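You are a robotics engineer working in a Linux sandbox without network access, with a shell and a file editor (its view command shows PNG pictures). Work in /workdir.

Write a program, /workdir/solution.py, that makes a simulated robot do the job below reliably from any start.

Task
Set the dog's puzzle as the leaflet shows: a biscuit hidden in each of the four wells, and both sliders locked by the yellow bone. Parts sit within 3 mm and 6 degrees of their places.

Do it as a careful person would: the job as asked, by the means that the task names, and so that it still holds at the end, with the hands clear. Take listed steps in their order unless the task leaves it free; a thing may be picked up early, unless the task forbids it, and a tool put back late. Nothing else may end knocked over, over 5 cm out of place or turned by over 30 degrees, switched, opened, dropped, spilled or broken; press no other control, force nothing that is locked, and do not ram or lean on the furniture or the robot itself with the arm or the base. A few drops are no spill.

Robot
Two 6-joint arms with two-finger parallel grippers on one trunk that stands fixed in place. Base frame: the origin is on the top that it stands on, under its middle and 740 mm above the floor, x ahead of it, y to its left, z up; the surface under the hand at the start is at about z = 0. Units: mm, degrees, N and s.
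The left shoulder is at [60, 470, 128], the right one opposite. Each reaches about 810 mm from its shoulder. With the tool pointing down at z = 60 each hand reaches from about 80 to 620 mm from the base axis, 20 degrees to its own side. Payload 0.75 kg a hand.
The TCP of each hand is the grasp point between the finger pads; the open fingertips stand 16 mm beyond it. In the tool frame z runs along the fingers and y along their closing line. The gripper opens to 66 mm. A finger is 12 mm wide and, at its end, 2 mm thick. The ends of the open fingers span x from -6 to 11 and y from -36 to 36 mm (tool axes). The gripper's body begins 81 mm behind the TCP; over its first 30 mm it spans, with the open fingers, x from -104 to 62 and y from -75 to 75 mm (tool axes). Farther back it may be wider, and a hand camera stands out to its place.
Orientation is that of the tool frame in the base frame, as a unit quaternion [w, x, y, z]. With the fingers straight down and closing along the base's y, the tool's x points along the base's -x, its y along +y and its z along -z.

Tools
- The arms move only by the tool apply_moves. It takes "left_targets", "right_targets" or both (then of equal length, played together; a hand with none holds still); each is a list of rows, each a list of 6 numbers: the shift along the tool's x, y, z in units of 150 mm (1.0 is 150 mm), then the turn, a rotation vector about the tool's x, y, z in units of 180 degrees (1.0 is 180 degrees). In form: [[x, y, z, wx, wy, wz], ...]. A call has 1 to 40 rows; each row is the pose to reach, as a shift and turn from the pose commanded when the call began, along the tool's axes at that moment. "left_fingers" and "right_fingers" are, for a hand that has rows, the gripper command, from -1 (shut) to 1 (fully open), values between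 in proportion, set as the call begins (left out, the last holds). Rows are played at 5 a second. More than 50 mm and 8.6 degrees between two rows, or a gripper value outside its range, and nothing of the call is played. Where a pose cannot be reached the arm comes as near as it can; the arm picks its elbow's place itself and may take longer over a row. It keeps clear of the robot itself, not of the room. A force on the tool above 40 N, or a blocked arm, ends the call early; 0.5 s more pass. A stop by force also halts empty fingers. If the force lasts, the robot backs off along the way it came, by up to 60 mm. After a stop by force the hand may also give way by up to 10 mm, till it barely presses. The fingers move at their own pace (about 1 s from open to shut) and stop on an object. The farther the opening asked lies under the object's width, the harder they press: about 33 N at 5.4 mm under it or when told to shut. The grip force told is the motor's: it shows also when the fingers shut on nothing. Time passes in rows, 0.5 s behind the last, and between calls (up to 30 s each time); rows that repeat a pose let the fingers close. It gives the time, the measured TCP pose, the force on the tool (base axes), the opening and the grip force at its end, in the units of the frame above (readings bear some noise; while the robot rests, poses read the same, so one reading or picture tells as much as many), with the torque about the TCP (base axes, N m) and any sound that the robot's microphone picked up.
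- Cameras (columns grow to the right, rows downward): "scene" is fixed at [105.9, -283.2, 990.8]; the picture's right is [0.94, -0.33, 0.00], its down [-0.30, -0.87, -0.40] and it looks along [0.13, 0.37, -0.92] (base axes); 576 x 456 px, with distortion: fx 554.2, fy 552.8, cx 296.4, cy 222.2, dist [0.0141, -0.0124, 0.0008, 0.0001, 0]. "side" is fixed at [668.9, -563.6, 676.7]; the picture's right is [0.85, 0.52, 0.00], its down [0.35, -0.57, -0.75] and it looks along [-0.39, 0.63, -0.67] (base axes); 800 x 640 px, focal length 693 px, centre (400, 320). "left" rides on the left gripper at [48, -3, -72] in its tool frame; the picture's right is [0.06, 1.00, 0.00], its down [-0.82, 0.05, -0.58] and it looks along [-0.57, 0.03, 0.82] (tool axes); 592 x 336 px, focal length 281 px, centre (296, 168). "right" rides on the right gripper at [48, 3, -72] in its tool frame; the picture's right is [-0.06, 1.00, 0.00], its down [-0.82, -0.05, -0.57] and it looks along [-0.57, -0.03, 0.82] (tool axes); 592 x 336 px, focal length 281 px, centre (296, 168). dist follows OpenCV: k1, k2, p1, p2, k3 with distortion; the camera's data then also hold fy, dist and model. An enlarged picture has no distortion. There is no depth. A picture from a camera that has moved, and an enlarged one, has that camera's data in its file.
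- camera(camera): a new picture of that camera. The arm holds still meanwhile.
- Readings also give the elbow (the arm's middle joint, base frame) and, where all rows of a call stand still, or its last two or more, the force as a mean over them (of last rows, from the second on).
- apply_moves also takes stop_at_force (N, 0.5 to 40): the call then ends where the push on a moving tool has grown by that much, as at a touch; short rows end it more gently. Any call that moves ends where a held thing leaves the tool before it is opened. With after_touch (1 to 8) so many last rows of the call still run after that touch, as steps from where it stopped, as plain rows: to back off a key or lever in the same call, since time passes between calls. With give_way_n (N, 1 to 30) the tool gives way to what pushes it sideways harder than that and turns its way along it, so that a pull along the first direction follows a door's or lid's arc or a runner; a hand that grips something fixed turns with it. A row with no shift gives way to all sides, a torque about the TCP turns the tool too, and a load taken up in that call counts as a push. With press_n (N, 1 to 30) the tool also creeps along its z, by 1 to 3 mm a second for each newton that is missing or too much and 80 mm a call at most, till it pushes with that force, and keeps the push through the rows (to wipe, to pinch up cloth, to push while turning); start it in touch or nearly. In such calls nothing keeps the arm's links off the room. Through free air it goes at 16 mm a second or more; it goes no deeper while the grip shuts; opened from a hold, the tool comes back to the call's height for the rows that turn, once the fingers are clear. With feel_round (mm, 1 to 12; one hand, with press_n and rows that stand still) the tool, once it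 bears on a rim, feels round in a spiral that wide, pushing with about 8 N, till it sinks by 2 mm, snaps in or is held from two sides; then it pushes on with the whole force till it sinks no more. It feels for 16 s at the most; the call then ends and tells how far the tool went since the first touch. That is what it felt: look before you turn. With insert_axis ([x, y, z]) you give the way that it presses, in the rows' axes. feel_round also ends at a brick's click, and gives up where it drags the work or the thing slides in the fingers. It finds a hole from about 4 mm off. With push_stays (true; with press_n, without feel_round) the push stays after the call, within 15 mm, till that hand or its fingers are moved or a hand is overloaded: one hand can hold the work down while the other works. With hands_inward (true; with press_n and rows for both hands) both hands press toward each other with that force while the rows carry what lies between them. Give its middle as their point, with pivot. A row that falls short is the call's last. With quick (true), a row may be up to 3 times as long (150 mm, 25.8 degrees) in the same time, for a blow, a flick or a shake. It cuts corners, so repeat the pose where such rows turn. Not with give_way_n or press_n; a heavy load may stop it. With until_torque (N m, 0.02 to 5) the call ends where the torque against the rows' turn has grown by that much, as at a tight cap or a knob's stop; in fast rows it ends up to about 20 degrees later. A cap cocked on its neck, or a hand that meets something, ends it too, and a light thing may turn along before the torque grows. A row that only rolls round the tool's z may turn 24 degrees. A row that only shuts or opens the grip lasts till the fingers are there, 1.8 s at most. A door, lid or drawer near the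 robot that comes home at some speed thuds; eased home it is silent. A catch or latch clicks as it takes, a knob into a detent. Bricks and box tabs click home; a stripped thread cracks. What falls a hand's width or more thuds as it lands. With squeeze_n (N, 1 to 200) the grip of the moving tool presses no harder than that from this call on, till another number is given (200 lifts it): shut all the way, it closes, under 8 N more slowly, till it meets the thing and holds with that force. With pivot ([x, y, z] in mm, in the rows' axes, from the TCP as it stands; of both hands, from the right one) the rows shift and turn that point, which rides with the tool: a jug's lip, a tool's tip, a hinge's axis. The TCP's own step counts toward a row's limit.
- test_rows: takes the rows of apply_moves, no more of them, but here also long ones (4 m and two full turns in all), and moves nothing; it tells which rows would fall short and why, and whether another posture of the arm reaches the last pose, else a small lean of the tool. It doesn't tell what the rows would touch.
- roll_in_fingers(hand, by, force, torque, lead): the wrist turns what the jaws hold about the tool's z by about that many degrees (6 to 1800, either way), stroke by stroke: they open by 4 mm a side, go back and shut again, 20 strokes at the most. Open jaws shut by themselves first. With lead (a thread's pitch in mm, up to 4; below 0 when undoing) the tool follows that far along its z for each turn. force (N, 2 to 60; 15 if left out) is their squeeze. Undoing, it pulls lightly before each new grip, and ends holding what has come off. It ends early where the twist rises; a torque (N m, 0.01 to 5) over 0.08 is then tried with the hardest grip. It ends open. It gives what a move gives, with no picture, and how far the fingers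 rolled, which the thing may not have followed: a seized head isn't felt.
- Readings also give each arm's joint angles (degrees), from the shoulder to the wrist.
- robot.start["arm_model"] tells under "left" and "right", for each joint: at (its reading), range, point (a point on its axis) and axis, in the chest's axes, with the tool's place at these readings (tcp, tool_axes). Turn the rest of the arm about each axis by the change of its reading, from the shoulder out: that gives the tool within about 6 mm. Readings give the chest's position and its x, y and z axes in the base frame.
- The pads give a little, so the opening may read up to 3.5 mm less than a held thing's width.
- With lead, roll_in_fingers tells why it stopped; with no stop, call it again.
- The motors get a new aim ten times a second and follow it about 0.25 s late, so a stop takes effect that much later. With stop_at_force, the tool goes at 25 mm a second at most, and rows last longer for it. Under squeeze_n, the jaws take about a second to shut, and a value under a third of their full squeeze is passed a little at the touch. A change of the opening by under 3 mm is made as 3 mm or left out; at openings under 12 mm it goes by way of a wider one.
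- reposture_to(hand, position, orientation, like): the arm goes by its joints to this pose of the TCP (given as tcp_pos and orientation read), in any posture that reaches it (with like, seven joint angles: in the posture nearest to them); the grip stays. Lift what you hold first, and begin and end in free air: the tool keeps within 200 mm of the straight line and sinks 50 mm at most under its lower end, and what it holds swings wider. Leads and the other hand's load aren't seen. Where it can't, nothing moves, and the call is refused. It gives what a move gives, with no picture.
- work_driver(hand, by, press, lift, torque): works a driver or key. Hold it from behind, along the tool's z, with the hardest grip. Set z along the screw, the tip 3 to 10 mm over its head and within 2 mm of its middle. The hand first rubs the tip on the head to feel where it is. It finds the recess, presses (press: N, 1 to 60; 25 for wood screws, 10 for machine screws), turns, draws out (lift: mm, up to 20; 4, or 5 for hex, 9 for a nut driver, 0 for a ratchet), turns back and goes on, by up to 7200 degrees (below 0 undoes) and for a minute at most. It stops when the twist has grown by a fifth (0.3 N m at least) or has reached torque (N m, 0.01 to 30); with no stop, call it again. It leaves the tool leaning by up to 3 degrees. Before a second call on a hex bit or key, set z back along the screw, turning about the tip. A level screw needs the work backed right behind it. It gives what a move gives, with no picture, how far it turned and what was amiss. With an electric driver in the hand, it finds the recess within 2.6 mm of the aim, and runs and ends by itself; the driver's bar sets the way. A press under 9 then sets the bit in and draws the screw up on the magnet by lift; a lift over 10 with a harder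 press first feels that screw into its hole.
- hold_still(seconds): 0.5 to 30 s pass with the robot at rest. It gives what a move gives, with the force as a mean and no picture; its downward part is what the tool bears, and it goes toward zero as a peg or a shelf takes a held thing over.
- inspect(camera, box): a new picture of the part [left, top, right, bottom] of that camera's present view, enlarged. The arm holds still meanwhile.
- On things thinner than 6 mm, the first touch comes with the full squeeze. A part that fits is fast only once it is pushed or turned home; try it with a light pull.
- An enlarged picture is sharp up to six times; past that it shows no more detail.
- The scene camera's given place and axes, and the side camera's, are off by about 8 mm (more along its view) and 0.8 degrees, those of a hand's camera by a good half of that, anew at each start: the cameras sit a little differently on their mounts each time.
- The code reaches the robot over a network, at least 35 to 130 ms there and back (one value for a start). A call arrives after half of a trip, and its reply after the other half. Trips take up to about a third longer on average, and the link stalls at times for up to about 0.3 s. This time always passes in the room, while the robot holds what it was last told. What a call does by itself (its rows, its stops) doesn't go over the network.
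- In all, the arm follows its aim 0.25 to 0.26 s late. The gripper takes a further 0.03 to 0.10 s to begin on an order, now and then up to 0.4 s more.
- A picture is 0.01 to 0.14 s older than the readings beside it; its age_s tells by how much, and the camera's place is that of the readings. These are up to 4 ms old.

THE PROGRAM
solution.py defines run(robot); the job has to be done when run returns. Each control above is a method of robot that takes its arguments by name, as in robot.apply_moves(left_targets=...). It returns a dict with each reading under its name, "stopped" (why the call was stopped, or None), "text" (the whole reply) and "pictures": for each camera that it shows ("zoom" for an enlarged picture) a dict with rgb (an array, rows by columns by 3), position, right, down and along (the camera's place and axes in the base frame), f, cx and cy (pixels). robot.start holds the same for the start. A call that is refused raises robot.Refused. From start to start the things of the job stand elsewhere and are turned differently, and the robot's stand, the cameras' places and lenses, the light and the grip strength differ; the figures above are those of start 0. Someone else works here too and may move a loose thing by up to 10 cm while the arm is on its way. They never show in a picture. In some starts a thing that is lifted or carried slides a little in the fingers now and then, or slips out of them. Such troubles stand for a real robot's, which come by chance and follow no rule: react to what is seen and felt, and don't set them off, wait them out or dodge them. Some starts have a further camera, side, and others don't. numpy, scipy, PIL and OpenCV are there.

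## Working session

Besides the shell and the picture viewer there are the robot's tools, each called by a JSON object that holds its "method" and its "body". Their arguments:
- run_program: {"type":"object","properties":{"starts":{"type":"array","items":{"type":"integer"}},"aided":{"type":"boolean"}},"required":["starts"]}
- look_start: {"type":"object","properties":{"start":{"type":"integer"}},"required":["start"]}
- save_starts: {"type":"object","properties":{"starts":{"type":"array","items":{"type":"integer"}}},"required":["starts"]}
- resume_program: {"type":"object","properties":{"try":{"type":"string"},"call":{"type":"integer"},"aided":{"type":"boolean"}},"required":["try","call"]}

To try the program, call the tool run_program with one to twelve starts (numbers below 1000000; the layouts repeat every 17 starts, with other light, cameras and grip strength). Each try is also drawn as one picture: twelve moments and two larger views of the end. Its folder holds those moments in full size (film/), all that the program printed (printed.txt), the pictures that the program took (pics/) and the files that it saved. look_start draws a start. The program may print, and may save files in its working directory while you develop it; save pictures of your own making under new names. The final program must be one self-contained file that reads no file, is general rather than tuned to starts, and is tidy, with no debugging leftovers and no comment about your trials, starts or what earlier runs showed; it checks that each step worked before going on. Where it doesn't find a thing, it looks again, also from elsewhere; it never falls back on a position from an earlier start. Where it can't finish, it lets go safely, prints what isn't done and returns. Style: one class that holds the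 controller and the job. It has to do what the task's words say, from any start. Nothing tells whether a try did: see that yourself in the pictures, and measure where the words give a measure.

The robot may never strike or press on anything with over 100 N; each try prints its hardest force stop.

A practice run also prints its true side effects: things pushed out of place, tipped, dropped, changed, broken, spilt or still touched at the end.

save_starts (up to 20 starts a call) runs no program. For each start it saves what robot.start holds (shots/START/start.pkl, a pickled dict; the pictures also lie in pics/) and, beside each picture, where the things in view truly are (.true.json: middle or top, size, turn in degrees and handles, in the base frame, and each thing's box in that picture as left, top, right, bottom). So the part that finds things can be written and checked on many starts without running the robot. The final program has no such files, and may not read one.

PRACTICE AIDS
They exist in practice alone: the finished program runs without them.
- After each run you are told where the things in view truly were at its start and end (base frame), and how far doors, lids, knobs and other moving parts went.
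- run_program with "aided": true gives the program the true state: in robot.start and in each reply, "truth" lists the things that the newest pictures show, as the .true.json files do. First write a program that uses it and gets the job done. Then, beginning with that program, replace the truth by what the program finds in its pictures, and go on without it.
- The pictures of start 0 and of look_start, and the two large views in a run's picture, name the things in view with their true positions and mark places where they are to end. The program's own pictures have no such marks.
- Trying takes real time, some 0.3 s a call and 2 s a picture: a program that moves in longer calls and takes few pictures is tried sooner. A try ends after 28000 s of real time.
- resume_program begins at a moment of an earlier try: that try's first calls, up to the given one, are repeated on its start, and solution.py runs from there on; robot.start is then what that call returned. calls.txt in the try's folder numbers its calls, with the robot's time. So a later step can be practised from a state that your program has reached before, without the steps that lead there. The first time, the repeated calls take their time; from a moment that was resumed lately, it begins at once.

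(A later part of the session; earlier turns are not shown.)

{"method": "run_program", "body": {"starts": [100,89,95,85,86,87,88,90,91,92,93,94], "aided": true}}

```text
start 100: the program ran to its end; ended at 624 s after 448 calls; force stops 0; side effects: none; picture: runs/033_start100/film.png
truly, at the start (base frame, mm): dog puzzle board middle [246.0, 54.0, 21.0], turned -36.0 degrees; dog biscuit middle [222.0, -210.0, 8.0], turned -140.0 degrees; dog biscuit middle [162.0, -281.0, 8.0], turned 70.0 degrees; dog biscuit middle [191.0, -144.0, 8.0], turned 51.0 degrees; dog biscuit middle [58.0, -171.0, 8.0], turned 90.0 degrees; blue slider middle [-30.0, -194.0, 18.0], turned 163.0 degrees; blue slider middle [46.0, 226.0, 18.0], turned 39.0 degrees; yellow bone block middle [261.0, 304.0, 17.0], turned -119.0 degrees; red round cover middle [151.0, 267.0, 26.0], turned 142.0 degrees; green square cover middle [358.0, -135.0, 20.0], turned -100.0 degrees
truly, at the end (base frame, mm): dog puzzle board middle [246.0, 52.0, 21.0], turned -36.0 degrees; dog biscuit middle [177.0, 53.0, 17.0], turned -161.0 degrees; dog biscuit middle [229.0, 121.0, 17.0], turned 153.0 degrees; dog biscuit middle [268.0, -12.0, 17.0], turned 37.0 degrees; dog biscuit middle [315.0, 60.0, 17.0], turned 83.0 degrees; blue slider middle [267.0, -13.0, 47.0], turned 144.0 degrees; blue slider middle [177.0, 53.0, 47.0], turned -36.0 degrees; yellow bone block middle [222.0, 20.0, 46.0], turned 145.0 degrees; red round cover middle [230.0, 121.0, 55.0], turned -163.0 degrees; green square cover middle [315.0, 58.0, 49.0], turned -126.0 degrees
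The puzzle is set.
 448  623.6 END cpu 20

start 89: the program ran to its end; ended at 589 s after 433 calls; force stops 0; side effects: none; picture: runs/033_start89/film.png
truly, at the start (base frame, mm): dog puzzle board middle [213.0, -97.0, 21.0], turned -180.0 degrees; dog biscuit middle [355.0, 61.0, 8.0], turned 12.0 degrees; dog biscuit middle [285.0, 185.0, 8.0], turned 50.0 degrees; dog biscuit middle [432.0, 24.0, 8.0], turned -33.0 degrees; dog biscuit middle [388.0, 210.0, 8.0], turned -165.0 degrees; blue slider middle [463.0, 124.0, 18.0], turned -3.0 degrees; blue slider middle [340.0, -245.0, 18.0], turned 166.0 degrees; yellow bone block middle [132.0, -323.0, 17.0], turned -28.0 degrees; red round cover middle [242.0, -277.0, 26.0], turned 33.0 degrees; green square cover middle [316.0, 308.0, 20.0], turned -15.0 degrees; leaflet middle [631.0, -97.0, 133.0], turned -90.0 degrees
truly, at the end (base frame, mm): dog puzzle board middle [213.0, -96.0, 21.0], turned 179.0 degrees; dog biscuit middle [158.0, -55.0, 17.0], turned -15.0 degrees; dog biscuit middle [161.0, -141.0, 17.0], turned 103.0 degrees; dog biscuit middle [265.0, -143.0, 17.0], turned -37.0 degrees; dog biscuit middle [268.0, -56.0, 17.0], turned 164.0 degrees; blue slider middle [158.0, -56.0, 47.0], turned -1.0 degrees; blue slider middle [270.0, -56.0, 47.0], turned 180.0 degrees; yellow bone block middle [213.0, -57.0, 46.0], turned -1.0 degrees; red round cover middle [264.0, -144.0, 55.0], turned 33.0 degrees; green square cover middle [160.0, -141.0, 49.0], turned -1.0 degrees
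Setback: the biscuit is no longer where it was
The puzzle is set.
 433  589.3 END cpu 23

start 95: the program ran to its end; ended at 670 s after 459 calls; force stops 0; side effects: none; picture: runs/033_start95/film.png
truly, at the start (base frame, mm): dog puzzle board middle [217.0, -48.0, 21.0], turned -92.0 degrees; dog biscuit middle [-5.0, 223.0, 8.0], turned 141.0 degrees; dog biscuit middle [141.0, 304.0, 8.0], turned 40.0 degrees; dog biscuit middle [72.0, 88.0, 8.0], turned 164.0 degrees; dog biscuit middle [234.0, 221.0, 8.0], turned 138.0 degrees; blue slider middle [233.0, 134.0, 18.0], turned 179.0 degrees; blue slider middle [108.0, -309.0, 18.0], turned -42.0 degrees; yellow bone block middle [16.0, -172.0, 17.0], turned 152.0 degrees; red round cover middle [284.0, -230.0, 26.0], turned 115.0 degrees; green square cover middle [219.0, 340.0, 20.0], turned 50.0 degrees; leaflet middle [511.0, -137.0, 133.0], turned -86.0 degrees
truly, at the end (base frame, mm): dog puzzle board middle [217.0, -48.0, 21.0], turned -92.0 degrees; dog biscuit middle [180.0, 8.0, 17.0], turned -59.0 degrees; dog biscuit middle [175.0, -103.0, 17.0], turned -113.0 degrees; dog biscuit middle [262.0, -101.0, 17.0], turned 28.0 degrees; dog biscuit middle [265.0, 3.0, 17.0], turned 130.0 degrees; blue slider middle [175.0, -102.0, 47.0], turned -92.0 degrees; blue slider middle [180.0, 10.0, 47.0], turned -92.0 degrees; yellow bone block middle [177.0, -47.0, 46.0], turned 88.0 degrees; red round cover middle [266.0, 2.0, 55.0], turned 127.0 degrees; green square cover middle [261.0, -101.0, 49.0], turned 88.0 degrees
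Setback: the left hand was stopped: stopped in row 6 (left hand): the held thing left the tool; the commanded pose is now the measured one
The puzzle is set.
 459  670.2 END cpu 25

start 85: the program ran to its end; ended at 658 s after 499 calls; force stops 0; side effects: none; picture: runs/033_start85/film.png
truly, at the start (base frame, mm): dog puzzle board middle [356.0, 23.0, 21.0], turned -84.0 degrees; dog biscuit middle [188.0, 38.0, 8.0], turned -76.0 degrees; dog biscuit middle [165.0, 224.0, 8.0], turned 82.0 degrees; dog biscuit middle [162.0, 106.0, 8.0], turned 42.0 degrees; dog biscuit middle [262.0, 236.0, 8.0], turned 154.0 degrees; blue slider middle [369.0, 212.0, 18.0], turned 172.0 degrees; blue slider middle [378.0, -181.0, 18.0], turned -9.0 degrees; yellow bone block middle [193.0, -121.0, 17.0], turned 39.0 degrees; red round cover middle [471.0, -257.0, 26.0], turned 173.0 degrees; green square cover middle [506.0, 126.0, 20.0], turned -180.0 degrees; leaflet middle [645.0, 67.0, 133.0], turned -90.0 degrees
truly, at the end (base frame, mm): dog puzzle board middle [350.0, 19.0, 21.0], turned -83.0 degrees; dog biscuit middle [318.0, -39.0, 17.0], turned -129.0 degrees; dog biscuit middle [390.0, 76.0, 17.0], turned 51.0 degrees; dog biscuit middle [305.0, 72.0, 17.0], turned -131.0 degrees; dog biscuit middle [401.0, -27.0, 17.0], turned 155.0 degrees; blue slider middle [305.0, 70.0, 47.0], turned 97.0 degrees; blue slider middle [318.0, -41.0, 47.0], turned 97.0 degrees; yellow bone block middle [310.0, 13.0, 46.0], turned 97.0 degrees; red round cover middle [389.0, 75.0, 55.0], turned -164.0 degrees; green square cover middle [402.0, -26.0, 49.0], turned -173.0 degrees
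Setback: the biscuit is no longer where it was
The puzzle is set.
 499  657.7 END cpu 25

start 86: the program ran to its end; ended at 627 s after 474 calls; force stops 0; side effects: none; picture: runs/033_start86/film.png
truly, at the start (base frame, mm): dog puzzle board middle [352.0, 49.0, 21.0], turned 12.0 degrees; dog biscuit middle [307.0, -190.0, 8.0], turned 6.0 degrees; dog biscuit middle [252.0, -252.0, 8.0], turned -2.0 degrees; dog biscuit middle [-1.0, -146.0, 8.0], turned 12.0 degrees; dog biscuit middle [4.0, -205.0, 8.0], turned 139.0 degrees; blue slider middle [108.0, -156.0, 18.0], turned 151.0 degrees; blue slider middle [82.0, 304.0, 18.0], turned 2.0 degrees; yellow bone block middle [198.0, 274.0, 17.0], turned 87.0 degrees; red round cover middle [151.0, 90.0, 26.0], turned 155.0 degrees; green square cover middle [378.0, -195.0, 20.0], turned -8.0 degrees
truly, at the end (base frame, mm): dog puzzle board middle [350.0, 49.0, 21.0], turned 11.0 degrees; dog biscuit middle [290.0, 84.0, 17.0], turned 30.0 degrees; dog biscuit middle [412.0, 20.0, 17.0], turned 43.0 degrees; dog biscuit middle [393.0, 104.0, 17.0], turned -97.0 degrees; dog biscuit middle [303.0, -1.0, 17.0], turned 131.0 degrees; blue slider middle [413.0, 20.0, 47.0], turned -169.0 degrees; blue slider middle [303.0, -2.0, 47.0], turned -169.0 degrees; yellow bone block middle [357.0, 9.0, 46.0], turned 11.0 degrees; red round cover middle [290.0, 85.0, 55.0], turned -179.0 degrees; green square cover middle [392.0, 103.0, 49.0], turned 11.0 degrees
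The puzzle is set.
 474  627.1 END cpu 20

start 87: the program ran to its end; ended at 613 s after 438 calls; force stops 0; side effects: none; picture: runs/033_start87/film.png
truly, at the start (base frame, mm): dog puzzle board middle [350.0, 9.0, 21.0], turned 170.0 degrees; dog biscuit middle [374.0, -197.0, 8.0], turned -108.0 degrees; dog biscuit middle [214.0, -271.0, 8.0], turned 128.0 degrees; dog biscuit middle [157.0, -223.0, 8.0], turned 46.0 degrees; dog biscuit middle [4.0, -251.0, 8.0], turned 93.0 degrees; blue slider middle [47.0, -135.0, 18.0], turned -99.0 degrees; blue slider middle [-5.0, 225.0, 18.0], turned -141.0 degrees; yellow bone block middle [352.0, 239.0, 17.0], turned -126.0 degrees; red round cover middle [135.0, -29.0, 26.0], turned 115.0 degrees; green square cover middle [219.0, -164.0, 20.0], turned 78.0 degrees
truly, at the end (base frame, mm): dog puzzle board middle [349.0, 11.0, 21.0], turned 170.0 degrees; dog biscuit middle [300.0, 59.0, 17.0], turned -91.0 degrees; dog biscuit middle [393.0, -43.0, 17.0], turned 130.0 degrees; dog biscuit middle [411.0, 40.0, 17.0], turned 34.0 degrees; dog biscuit middle [290.0, -25.0, 17.0], turned -142.0 degrees; blue slider middle [300.0, 59.0, 47.0], turned 170.0 degrees; blue slider middle [411.0, 40.0, 47.0], turned -10.0 degrees; yellow bone block middle [354.0, 51.0, 46.0], turned -10.0 degrees; red round cover middle [391.0, -44.0, 55.0], turned 45.0 degrees; green square cover middle [289.0, -26.0, 49.0], turned 80.0 degrees
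The puzzle is set.
 438  613.4 END cpu 20

start 88: the program ran to its end; ended at 565 s after 423 calls; force stops 0; side effects: none; picture: runs/033_start88/film.png
truly, at the start (base frame, mm): dog puzzle board middle [193.0, 9.0, 21.0], turned 164.0 degrees; dog biscuit middle [121.0, 205.0, 8.0], turned 95.0 degrees; dog biscuit middle [125.0, 264.0, 8.0], turned -52.0 degrees; dog biscuit middle [229.0, 206.0, 8.0], turned 66.0 degrees; dog biscuit middle [208.0, 302.0, 8.0], turned 133.0 degrees; blue slider middle [306.0, 243.0, 18.0], turned 1.0 degrees; blue slider middle [251.0, -254.0, 18.0], turned -129.0 degrees; yellow bone block middle [284.0, -352.0, 17.0], turned 164.0 degrees; red round cover middle [405.0, -160.0, 26.0], turned 14.0 degrees; green square cover middle [347.0, 386.0, 20.0], turned 133.0 degrees; leaflet middle [563.0, 181.0, 133.0], turned -71.0 degrees
truly, at the end (base frame, mm): dog puzzle board middle [194.0, 9.0, 21.0], turned 163.0 degrees; dog biscuit middle [259.0, 31.0, 17.0], turned 65.0 degrees; dog biscuit middle [152.0, 65.0, 17.0], turned -68.0 degrees; dog biscuit middle [130.0, -20.0, 17.0], turned 148.0 degrees; dog biscuit middle [230.0, -50.0, 17.0], turned 100.0 degrees; blue slider middle [259.0, 31.0, 47.0], turned -17.0 degrees; blue slider middle [151.0, 63.0, 47.0], turned 163.0 degrees; yellow bone block middle [205.0, 47.0, 46.0], turned 163.0 degrees; red round cover middle [230.0, -51.0, 55.0], turned 177.0 degrees; green square cover middle [130.0, -19.0, 49.0], turned -107.0 degrees
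The puzzle is set.
 423  565.1 END cpu 20

start 90: the program ran to its end; ended at 627 s after 446 calls; force stops 0; side effects: none; picture: runs/033_start90/film.png
truly, at the start (base frame, mm): dog puzzle board middle [245.0, 10.0, 21.0], turned 137.0 degrees; dog biscuit middle [234.0, 221.0, 8.0], turned -103.0 degrees; dog biscuit middle [253.0, 272.0, 8.0], turned -14.0 degrees; dog biscuit middle [315.0, 250.0, 8.0], turned -86.0 degrees; dog biscuit middle [373.0, 280.0, 8.0], turned 67.0 degrees; blue slider middle [477.0, 101.0, 18.0], turned 114.0 degrees; blue slider middle [299.0, -316.0, 18.0], turned 159.0 degrees; yellow bone block middle [198.0, -230.0, 17.0], turned 177.0 degrees; red round cover middle [479.0, -200.0, 26.0], turned 169.0 degrees; green square cover middle [468.0, 314.0, 20.0], turned -37.0 degrees; leaflet middle [662.0, 50.0, 133.0], turned -82.0 degrees
truly, at the end (base frame, mm): dog puzzle board middle [243.0, 9.0, 21.0], turned 137.0 degrees; dog biscuit middle [250.0, -59.0, 17.0], turned -118.0 degrees; dog biscuit middle [230.0, 77.0, 17.0], turned -1.0 degrees; dog biscuit middle [311.0, 0.0, 17.0], turned 7.0 degrees; dog biscuit middle [174.0, 12.0, 17.0], turned 89.0 degrees; blue slider middle [229.0, 77.0, 47.0], turned 137.0 degrees; blue slider middle [311.0, 1.0, 47.0], turned 137.0 degrees; yellow bone block middle [271.0, 38.0, 46.0], turned 137.0 degrees; red round cover middle [249.0, -60.0, 55.0], turned -160.0 degrees; green square cover middle [173.0, 12.0, 49.0], turned 137.0 degrees
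The puzzle is set.
 446  627.3 END cpu 20

start 91: the program ran to its end; ended at 555 s after 402 calls; force stops 0; side effects: none; picture: runs/033_start91/film.png
truly, at the start (base frame, mm): dog puzzle board middle [235.0, -42.0, 21.0], turned 28.0 degrees; dog biscuit middle [186.0, 129.0, 8.0], turned -64.0 degrees; dog biscuit middle [148.0, 283.0, 8.0], turned -57.0 degrees; dog biscuit middle [322.0, 209.0, 8.0], turned 60.0 degrees; dog biscuit middle [291.0, 309.0, 8.0], turned 67.0 degrees; blue slider middle [438.0, 224.0, 18.0], turned 110.0 degrees; blue slider middle [304.0, -372.0, 18.0], turned 136.0 degrees; yellow bone block middle [493.0, -245.0, 17.0], turned 25.0 degrees; red round cover middle [210.0, -317.0, 26.0], turned -109.0 degrees; green square cover middle [359.0, 300.0, 20.0], turned -30.0 degrees; leaflet middle [640.0, 60.0, 133.0], turned -96.0 degrees
truly, at the end (base frame, mm): dog puzzle board middle [234.0, -39.0, 21.0], turned 29.0 degrees; dog biscuit middle [205.0, -100.0, 17.0], turned -81.0 degrees; dog biscuit middle [257.0, 26.0, 17.0], turned 29.0 degrees; dog biscuit middle [302.0, -48.0, 17.0], turned 44.0 degrees; dog biscuit middle [166.0, -23.0, 17.0], turned 38.0 degrees; blue slider middle [302.0, -47.0, 47.0], turned 29.0 degrees; blue slider middle [205.0, -102.0, 47.0], turned -151.0 degrees; yellow bone block middle [253.0, -75.0, 46.0], turned 29.0 degrees; red round cover middle [166.0, -25.0, 55.0], turned 51.0 degrees; green square cover middle [257.0, 27.0, 49.0], turned 119.0 degrees
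The puzzle is set.
 402  554.7 END cpu 20

start 92: the program ran to its end; ended at 731 s after 515 calls; force stops 0; side effects: none; picture: runs/033_start92/film.png
truly, at the start (base frame, mm): dog puzzle board middle [308.0, -64.0, 21.0], turned -180.0 degrees; dog biscuit middle [265.0, 106.0, 8.0], turned -91.0 degrees; dog biscuit middle [206.0, 140.0, 8.0], turned 158.0 degrees; dog biscuit middle [258.0, 166.0, 8.0], turned -132.0 degrees; dog biscuit middle [198.0, 251.0, 8.0], turned 165.0 degrees; blue slider middle [418.0, 126.0, 18.0], turned -173.0 degrees; blue slider middle [283.0, -294.0, 18.0], turned -17.0 degrees; yellow bone block middle [160.0, -241.0, 17.0], turned 74.0 degrees; red round cover middle [380.0, -206.0, 26.0], turned 110.0 degrees; green square cover middle [304.0, 319.0, 20.0], turned 172.0 degrees; leaflet middle [586.0, -112.0, 133.0], turned -97.0 degrees
truly, at the end (base frame, mm): dog puzzle board middle [304.0, -62.0, 21.0], turned -179.0 degrees; dog biscuit middle [248.0, -23.0, 17.0], turned -74.0 degrees; dog biscuit middle [356.0, -107.0, 17.0], turned 122.0 degrees; dog biscuit middle [255.0, -109.0, 17.0], turned -43.0 degrees; dog biscuit middle [358.0, -22.0, 17.0], turned -58.0 degrees; blue slider middle [248.0, -24.0, 47.0], turned -179.0 degrees; blue slider middle [359.0, -21.0, 47.0], turned 2.0 degrees; yellow bone block middle [304.0, -22.0, 46.0], turned 1.0 degrees; red round cover middle [358.0, -107.0, 55.0], turned -39.0 degrees; green square cover middle [253.0, -109.0, 49.0], turned -178.0 degrees
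Setback: the biscuit is no longer where it was
The puzzle is set.
 515  730.5 END cpu 24

start 93: the program ran to its end; ended at 573 s after 444 calls; force stops 0; side effects: none; picture: runs/033_start93/film.png
truly, at the start (base frame, mm): dog puzzle board middle [219.0, 12.0, 21.0], turned -11.0 degrees; dog biscuit middle [234.0, 201.0, 8.0], turned 77.0 degrees; dog biscuit middle [251.0, 265.0, 8.0], turned -53.0 degrees; dog biscuit middle [325.0, 179.0, 8.0], turned 2.0 degrees; dog biscuit middle [332.0, 294.0, 8.0], turned 102.0 degrees; blue slider middle [462.0, 129.0, 18.0], turned -60.0 degrees; blue slider middle [325.0, -422.0, 18.0], turned -52.0 degrees; yellow bone block middle [292.0, -294.0, 17.0], turned 104.0 degrees; red round cover middle [209.0, -146.0, 26.0], turned 95.0 degrees; green square cover middle [494.0, 214.0, 20.0], turned -106.0 degrees; leaflet middle [632.0, -152.0, 133.0], turned -104.0 degrees
truly, at the end (base frame, mm): dog puzzle board middle [217.0, 13.0, 21.0], turned -10.0 degrees; dog biscuit middle [276.0, 49.0, 17.0], turned -151.0 degrees; dog biscuit middle [174.0, 68.0, 17.0], turned -62.0 degrees; dog biscuit middle [265.0, -36.0, 17.0], turned -53.0 degrees; dog biscuit middle [156.0, -17.0, 17.0], turned 46.0 degrees; blue slider middle [265.0, -37.0, 47.0], turned -10.0 degrees; blue slider middle [155.0, -16.0, 47.0], turned 170.0 degrees; yellow bone block middle [209.0, -27.0, 46.0], turned 170.0 degrees; red round cover middle [173.0, 66.0, 55.0], turned 113.0 degrees; green square cover middle [276.0, 49.0, 49.0], turned -100.0 degrees
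The puzzle is set.
 444  573.4 END cpu 20

start 94: the program ran to its end; ended at 664 s after 488 calls; force stops 0; side effects: none; picture: runs/033_start94/film.png
truly, at the start (base frame, mm): dog puzzle board middle [368.0, -108.0, 21.0], turned -82.0 degrees; dog biscuit middle [175.0, -35.0, 8.0], turned 164.0 degrees; dog biscuit middle [244.0, 60.0, 8.0], turned 101.0 degrees; dog biscuit middle [443.0, 80.0, 8.0], turned -125.0 degrees; dog biscuit middle [336.0, 221.0, 8.0], turned -55.0 degrees; blue slider middle [377.0, 89.0, 18.0], turned 0.0 degrees; blue slider middle [347.0, -320.0, 18.0], turned 90.0 degrees; yellow bone block middle [458.0, -429.0, 17.0], turned -22.0 degrees; red round cover middle [160.0, -248.0, 26.0], turned -90.0 degrees; green square cover middle [357.0, 294.0, 20.0], turned -133.0 degrees; leaflet middle [640.0, -10.0, 133.0], turned -76.0 degrees
truly, at the end (base frame, mm): dog puzzle board middle [366.0, -113.0, 21.0], turned -82.0 degrees; dog biscuit middle [335.0, -174.0, 17.0], turned -142.0 degrees; dog biscuit middle [320.0, -63.0, 17.0], turned 30.0 degrees; dog biscuit middle [404.0, -53.0, 17.0], turned -152.0 degrees; dog biscuit middle [419.0, -158.0, 17.0], turned 135.0 degrees; blue slider middle [335.0, -173.0, 47.0], turned 98.0 degrees; blue slider middle [319.0, -63.0, 47.0], turned 98.0 degrees; yellow bone block middle [326.0, -119.0, 46.0], turned 98.0 degrees; red round cover middle [403.0, -55.0, 55.0], turned -98.0 degrees; green square cover middle [419.0, -158.0, 49.0], turned -82.0 degrees
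Setback: the biscuit is no longer where it was
The puzzle is set.
 488  664.0 END cpu 25
```

```bash
cd /workdir && grep -n "STOPPED" -B30 -A60 runs/033_start95/trace.txt | cut -c1-260; for s in 100 89 95 85 86 87 88 90 91 92 93 94; do echo $s; grep -h "BISC\|FINAL" runs/033_start$s/trace.txt | cut -c1-220; done
```

```text
152- 139  210.4   INSPECT biscuit True share 1.00 n 40 hug 0.00 afloat 0 [3.7 -0.7 -0.0 0.0 0.0 -0.0] true [2.9 0.0 0.0] tilt 0 yaw 0
153- 139  210.4 NOTE centre from [3.7 -0.7]
154- 141  219.8       travel 36 miss [-1.1 0.4 0.9] low 248 stretch 0.64
155- 142  224.6       travel 36 miss [-1.4 -0.7 -0.2] low 98 stretch 0.71
156- 143  224.6       boardfit share 0.96 n 400 [0.1 0.1 0.1 0.1 0.1 0.1]
157- 143  224.6     board True [-0.8 -3.5 0.0 0.0 0.1 0.1]
158- 145  228.0       travel 14 miss [-0.0 -4.1 -2.0] low 46 stretch 0.67
159- 146  229.2     settle None 1 calls miss [0.7 0.6 0.7] [0.3 -0.2 0.2]
160- 147  230.9       glide 6 miss [-0.3 -1.3 -1.8] stretch 0.66
161- 147  230.9     settle None 0 calls miss [-0.3 -1.3 -1.8] [-0.0 -0.1 0.5]
162- 154  239.1     settle None 6 calls miss [-0.2 -0.2 0.6] [0.2 -0.1 0.3]
163- 155  240.8       glide 6 miss [-1.0 -1.5 0.3] stretch 0.67
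164- 156  242.1       glide 18 miss [0.2 0.3 -1.2] stretch 0.68
165- 158  244.8       travel 20 miss [-0.5 0.2 -0.9] low 90 stretch 0.72
166- 159  244.8       boardfit share 0.95 n 403 [0.1 0.1 0.1 0.1 0.1 0.1]
167- 159  244.8     board True [-0.2 0.3 0.2 -0.1 0.1 -0.0]
168- 159  244.8   INSPECT biscuit True share 1.00 n 40 hug 0.00 afloat 0 [1.3 -0.5 0.0 0.0 -0.0 0.0] true [-0.1 -0.1 0.0] tilt 0 yaw 0
169- 159  244.8 NOTE centred to [1.3 -0.5]
170- 159  244.8 PLAN biscuit left [80 86] -> [52 46]  yaw 60 lean -20 cost 9.8
171- 161  250.6       travel 36 miss [0.2 -2.4 3.0] low 250 stretch 0.64
172- 162  255.6       travel 36 miss [0.1 1.9 0.5] low 84 stretch 0.59
173- 164  262.1       travel 16 miss [-0.1 1.8 0.1] low 28 stretch 0.56
174- 165  262.1       fit biscuit share 1.00 n 89 match 0.98 seen 0.99 [0.2 0.6 -0.3 0.0 0.0 -0.0]
175- 166  263.1     settle None 0 calls miss [-0.4 1.7 -0.1] [0.2 -0.0 0.1]
176- 167  264.9       glide 7 miss [1.0 1.4 0.0] stretch 0.55
177- 168  264.9       fit biscuit share 1.00 n 92 match 0.99 seen 0.99 [-0.0 0.0 -0.4 0.0 0.0 0.0]
178- 172  269.6     settle None 4 calls miss [-1.1 0.5 -0.5] [0.3 0.1 -0.3]
179- 175  272.8       fit biscuit share 1.00 n 48 match 0.99 seen 0.91 [-1.1 -0.2 -0.3 0.0 0.0 0.0]
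180- 175  272.8   picked span 25.2 grip err [0.8 1.8 -0.2 0.1 -0.1 0.7]
181- 176  274.9       glide 18 miss [-0.1 -1.1 10.0] stretch 0.59
182: 178  286.1 STOPPED stopped in row 6 (left hand): the held thing left the tool; the commanded pose is now the measured one | t: 286.1 / left_tcp_pos: [315.3, 162.5, 142.8] / left_orientation: [-0.015, 0.684, 0.729, 0.025] / left_ft_force: [1.1, 0.0, 0.4] /
183- 178  286.1 SETBACK in follow : the left hand was stopped: stopped in row 6 (left hand): the held thing left the tool; the commanded pose is now the measured one 
184- 181  288.6 NOTE restated; lead [-0.1 -0.4 -0.3 0.1 -0.3 -0.4] moved [-2.4 0.6 -0.2 -0.2 -0.7 -0.0]
185- 182  293.0       travel 36 miss [0.4 -0.2 2.3] low 249 stretch 0.64
186- 184  293.0 SURVEY board [229.4 -47.4 -92.0] leaflet [425.0 -138.0 -87.0 1.1] ['sl[246 135]', 'bo[30 -173]', 'ro[299 -231]', 'sq[230 341]', 'bi[348 101]', 'sl[123 -310]']
187- 184  293.0 PLAN biscuit left [348 101] -> [52 46]  yaw 300 lean 30 cost 8.0
188- 186  301.5       travel 36 miss [2.4 -1.7 -8.4] low 71 stretch 0.55
189- 188  303.9       travel 16 miss [-1.9 0.9 -6.8] low 22 stretch 0.62
190- 189  303.9       fit biscuit share 0.99 n 90 match 0.98 seen 0.98 [0.2 0.9 1.0 -0.1 -0.1 0.0]
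191- 192  307.2     settle None 2 calls miss [0.5 -0.7 -1.2] [0.9 1.1 -0.1]
192- 193  309.2       glide 7 miss [0.2 -0.1 0.4] stretch 0.61
193- 194  309.2       fit biscuit share 0.92 n 70 match 0.98 seen 0.99 [1.1 -1.3 0.4 0.0 0.0 0.0]
194- 201  317.5     settle None 7 calls miss [0.1 0.7 1.3] [-0.1 -0.4 -0.2]
195- 204  320.7       fit biscuit share 1.00 n 60 match 0.99 seen 0.89 [-0.4 2.8 1.4 -0.1 -0.1 -0.0]
196- 204  320.7   picked span 25.5 grip err [-0.6 0.9 1.0 0.1 0.3 -0.1]
197- 205  322.7       glide 18 miss [-1.9 -0.5 0.1] stretch 0.64
198- 206  326.1       travel 28 miss [1.3 0.2 -1.6] low 82 stretch 0.81
199- 207  326.1       fitbis 1 share 0.99 n 77
200- 207  326.1     grip change [-0.1 0.1 -0.1 -0.1 -0.1 -0.0] 25.2
201- 207  326.1       boardfit share 0.97 n 317 [0.1 0.1 0.1 0.1 0.1 0.1]
202- 207  326.1     board True [-1.1 1.7 -0.3 0.2 0.2 0.1]
203- 208  328.2       travel 14 miss [-1.9 1.4 -1.2] low 41 stretch 0.87
204- 209  329.3       glide 10 miss [-0.1 1.0 -2.6] stretch 0.87
205- 209  329.3     settle None 1 calls miss [-0.1 1.0 -2.6] [0.4 0.2 0.1]
206- 210  329.3       fitbis 1 share 0.83 n 65
207- 210  329.3     grip change [-0.0 0.0 0.0 -0.0 -0.0 -0.0] 25.2
208- 210  329.3       boardfit share 0.92 n 188 [0.1 0.1 0.1 0.1 0.1 0.1]
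209- 210  329.3     board True [-0.7 0.4 0.0 0.1 0.3 -0.1]
210- 210  329.3     load at [51.4 45.6 32.2] tilt 0.2 lead [-0.2 -0.4 -0.2 -0.2 -0.2 0.3]
211- 211  330.6       glide 4 miss [1.1 0.0 -0.9] stretch 0.86
212- 214  334.1     settle None 3 calls miss [0.2 0.1 1.3] [0.4 -0.1 -0.2]
213- 215  334.1       fitbis 1 share 0.88 n 69
214- 215  334.1     grip change [-0.0 0.1 0.0 -0.1 -0.0 0.0] 25.2
215- 215  334.1       boardfit share 0.94 n 191 [0.1 0.1 0.1 0.1 0.1 0.1]
216- 215  334.1     board True [0.4 -0.2 0.1 0.1 0.2 0.1]
217- 215  334.1     load at [51.7 46.4 30.3] tilt 0.4 lead [-0.1 -0.7 -0.5 -0.0 -0.3 -0.0]
218- 217  336.9       glide 18 miss [0.4 3.5 -9.5] stretch 0.88
219- 219  339.9       travel 20 miss [1.0 -1.0 -0.1] low 73 stretch 0.81
220- 220  339.9       boardfit share 0.96 n 413 [0.1 0.1 0.1 0.1 0.1 0.1]
221- 220  339.9     board True [0.1 -0.7 -0.3 0.1 0.2 0.1]
222- 220  339.9   INSPECT biscuit False share 0.75 n 30 hug 0.00 afloat 0 [0.6 1.1 -0.0 -0.0 0.0 -0.0] true [-0.6 0.8 0.0] tilt 180 yaw 0
223- 221  345.1       travel 36 miss [-1.9 -1.0 4.9] low 252 stretch 0.64
224- 222  349.1       travel 36 miss [-2.2 -1.5 -2.2] low 116 stretch 0.77
225- 224  349.9       boardfit share 0.99 n 498 [0.1 0.0 0.1 0.1 0.1 0.0]
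226- 224  349.9     board True [2.4 -2.9 0.6 -0.3 -0.0 -0.2]
227- 224  349.9   INSPECT biscuit True share 0.95 n 38 hug 0.00 afloat 0 [-0.4 0.3 0.0 0.0 0.0 0.0] true [-0.6 0.8 0.0] tilt 180 yaw 0
228- 224  349.9 PLAN slider right [123 -310] -> [-56 -40]  yaw 285 lean -10 cost 1.2
229- 226  353.8       travel 36 miss [0.4 1.4 4.3] low 95 stretch 0.44
230- 228  355.7       travel 16 miss [-2.2 -1.3 0.5] low 47 stretch 0.41
231- 229  355.7       fit slider share 1.00 n 161 match 0.97 seen 1.00 [-0.5 -0.2 -0.5 0.0 -0.1 0.1]
232- 231  358.0     settle None 1 calls miss [0.2 2.7 1.7] [0.3 -0.1 -0.2]
233- 232  360.1       glide 7 miss [0.7 -1.6 0.7] stretch 0.39
234- 233  360.1       fit slider share 1.00 n 126 match 0.98 seen 0.94 [-0.6 -0.1 -0.5 0.1 -0.1 -0.1]
235- 234  361.4     settle None 1 calls miss [0.4 -0.9 -1.1] [-0.1 0.1 0.4]
236- 237  363.3       fit slider share 1.00 n 106 match 0.98 seen 0.70 [-1.0 -0.6 0.1 0.0 -0.1 -0.4]
237- 237  363.3   picked span 18.0 grip err [0.4 -0.1 2.0 -0.3 -0.0 -0.7]
238- 238  365.4       glide 18 miss [-0.6 1.2 0.7] stretch 0.45
239- 239  368.8       travel 28 miss [2.3 -2.3 -10.3] low 76 stretch 0.83
240- 240  368.8       fit slider share 0.96 n 100 match 0.99 seen 0.71 [-0.2 -0.1 -0.4 0.4 0.1 -0.1]
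241- 240  368.8     grip change [-0.2 -0.1 -0.4 0.4 0.1 -0.1] 18.0
242- 240  368.8       boardfit share 0.96 n 379 [0.1 0.1 0.1 0.1 0.1 0.0]
100
 448  623.6 BISC [-0.9 0.3 0.0] tilt 0 yaw -0 | [-0.1 1.2 0.0] tilt 0 yaw 0 | [-2.3 -0.2 0.0] tilt 0 yaw -0 | [-0.9 1.0 0.0] tilt 0 yaw -0
 448  623.6 FINAL sl[-0.9 0.3 0.5] tilt 0 yaw 0 | sl[-0.3 -0.2 0.5] tilt 0 yaw 0 | bo[-0.6 0.0 0.0] tilt 0 yaw 1 | ro[-1.5 0.4 0.0] tilt 0 yaw 0 | sq[0.3 -0.6 0.0] tilt 0 yaw 0
89
 433  589.3 BISC [1.2 -1.0 0.0] tilt 0 yaw -0 | [0.2 -0.0 0.0] tilt 0 yaw 0 | [-0.8 0.1 0.0] tilt 0 yaw 0 | [-0.8 -0.1 0.0] tilt 0 yaw 0
 433  589.3 FINAL sl[-0.8 -1.0 0.5] tilt 0 yaw 1 | sl[0.2 1.0 0.5] tilt 0 yaw 0 | bo[0.7 1.0 0.0] tilt 0 yaw 0 | ro[0.2 1.1 0.0] tilt 0 yaw 0 | sq[0.2 -0.1 0.0] tilt 0 yaw 0
95
 459  670.2 BISC [0.8 1.1 0.0] tilt 0 yaw -0 | [0.9 -0.1 0.0] tilt 0 yaw 0 | [-0.6 0.2 0.0] tilt 0 yaw 0 | [-0.6 0.8 0.0] tilt 180 yaw 0
 459  670.2 FINAL sl[-1.2 1.0 0.5] tilt 0 yaw 0 | sl[-0.1 -0.1 0.5] tilt 0 yaw 0 | bo[0.4 -0.0 0.0] tilt 0 yaw 0 | ro[0.3 1.2 0.0] tilt 0 yaw 0 | sq[-0.6 -0.2 0.0] tilt 0 yaw 0
85
 499  657.7 BISC [-2.6 1.8 0.0] tilt 0 yaw 0 | [-1.8 1.2 0.0] tilt 0 yaw -0 | [0.3 0.6 0.0] tilt 0 yaw -0 | [-0.1 -1.0 0.0] tilt 0 yaw 0
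 499  657.7 FINAL sl[-0.6 1.6 0.5] tilt 0 yaw 0 | sl[0.2 0.9 0.5] tilt 0 yaw 0 | bo[1.1 -0.4 0.0] tilt 0 yaw 0 | ro[1.2 -0.5 0.0] tilt 0 yaw -0 | sq[-1.0 0.1 0.0] tilt 0 yaw 0
86
 474  627.1 BISC [-0.2 -0.1 0.0] tilt 0 yaw 0 | [-0.2 -0.3 0.0] tilt 0 yaw -0 | [-0.2 -0.2 0.0] tilt 0 yaw 0 | [0.7 -0.2 0.0] tilt 0 yaw -0
 474  627.1 FINAL sl[-0.4 -1.1 0.5] tilt 0 yaw 0 | sl[0.8 -0.5 0.5] tilt 0 yaw 0 | bo[-0.8 -0.6 0.0] tilt 0 yaw 0 | ro[-0.0 0.8 0.0] tilt 0 yaw 0 | sq[-0.5 -1.0 0.0] tilt 0 yaw 0
87
 438  613.4 BISC [-0.5 0.7 0.0] tilt 0 yaw -0 | [1.1 1.2 0.0] tilt 0 yaw 0 | [-0.7 -0.5 0.0] tilt 0 yaw 0 | [-0.1 -0.3 0.0] tilt 0 yaw 0
 438  613.4 FINAL sl[-0.5 0.7 0.5] tilt 0 yaw 0 | sl[1.1 1.2 0.5] tilt 0 yaw 0 | bo[2.0 -0.3 0.0] tilt 0 yaw 0 | ro[1.1 0.9 0.0] tilt 0 yaw -0 | sq[0.7 0.9 0.0] tilt 0 yaw 0
88
 423  565.1 BISC [-0.2 -0.0 -0.0] tilt 0 yaw -0 | [1.0 -1.3 -0.0] tilt 0 yaw -0 | [0.3 -0.1 -0.0] tilt 0 yaw 0 | [0.7 0.4 -0.0] tilt 0 yaw -0
 423  565.1 FINAL sl[-0.2 -0.0 0.5] tilt 0 yaw 0 | sl[1.4 0.9 0.5] tilt 0 yaw 0 | bo[0.6 0.4 -0.0] tilt 0 yaw 0 | ro[0.0 0.9 -0.0] tilt 0 yaw 0 | sq[1.0 -0.5 -0.0] tilt 0 yaw 0
90
 446  627.3 BISC [-0.4 0.2 0.0] tilt 0 yaw 0 | [0.4 -0.9 0.0] tilt 0 yaw 0 | [0.5 -1.0 0.0] tilt 0 yaw -0 | [0.5 -1.1 0.0] tilt 0 yaw 0
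 446  627.3 FINAL sl[0.3 -0.5 0.5] tilt 0 yaw 0 | sl[1.1 -0.2 0.5] tilt 0 yaw 0 | bo[-0.7 -0.3 0.0] tilt 0 yaw 0 | ro[0.6 0.4 0.0] tilt 0 yaw -0 | sq[1.2 -0.5 0.0] tilt 0 yaw 0
91
 402  554.7 BISC [0.6 0.7 0.0] tilt 0 yaw 0 | [-0.4 -0.8 0.0] tilt 0 yaw 0 | [0.3 1.0 0.0] tilt 0 yaw -0 | [-0.4 -0.3 0.0] tilt 0 yaw 0
 402  554.7 FINAL sl[-0.4 -1.0 0.5] tilt 0 yaw 0 | sl[0.1 0.0 0.5] tilt 0 yaw 0 | bo[-0.8 -0.7 0.0] tilt 0 yaw 0 | ro[-0.7 -0.8 0.0] tilt 0 yaw 0 | sq[0.1 0.6 0.0] tilt 0 yaw 0
92
 515  730.5 BISC [0.8 0.9 0.0] tilt 0 yaw 0 | [-0.2 0.0 0.0] tilt 0 yaw 0 | [0.8 -0.1 0.0] tilt 0 yaw 0 | [-2.2 0.1 0.0] tilt 0 yaw 0
 515  730.5 FINAL sl[-0.2 -0.0 0.5] tilt 0 yaw 1 | sl[-0.2 1.0 0.5] tilt 0 yaw 0 | bo[-0.7 0.0 0.0] tilt 0 yaw 0 | ro[-1.2 -0.1 0.0] tilt 0 yaw 0 | sq[-0.2 0.1 0.0] tilt 0 yaw 1
93
 444  573.4 BISC [0.6 -0.1 0.0] tilt 0 yaw -0 | [0.3 0.1 0.0] tilt 0 yaw -0 | [0.1 0.7 0.0] tilt 0 yaw 0 | [-0.1 -0.3 0.0] tilt 0 yaw -0
 444  573.4 FINAL sl[-0.5 0.7 0.5] tilt 0 yaw 0 | sl[0.5 -0.9 0.5] tilt 0 yaw 0 | bo[-0.9 -0.8 0.0] tilt 0 yaw 0 | ro[-0.5 -1.4 0.0] tilt 0 yaw -0 | sq[-0.1 -0.3 0.0] tilt 0 yaw 0
94
 488  664.0 BISC [-0.4 1.4 0.0] tilt 0 yaw 0 | [0.6 0.8 0.0] tilt 0 yaw 0 | [-2.1 -0.0 0.0] tilt 0 yaw -0 | [-0.1 0.2 0.0] tilt 0 yaw -0
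 488  664.0 FINAL sl[-0.6 0.4 0.5] tilt 0 yaw 0 | sl[-0.4 1.0 0.5] tilt 0 yaw 0 | bo[0.4 -0.4 0.0] tilt 0 yaw 0 | ro[-0.3 -1.3 0.0] tilt 0 yaw 0 | sq[-0.1 0.2 0.0] tilt 0 yaw 0
```

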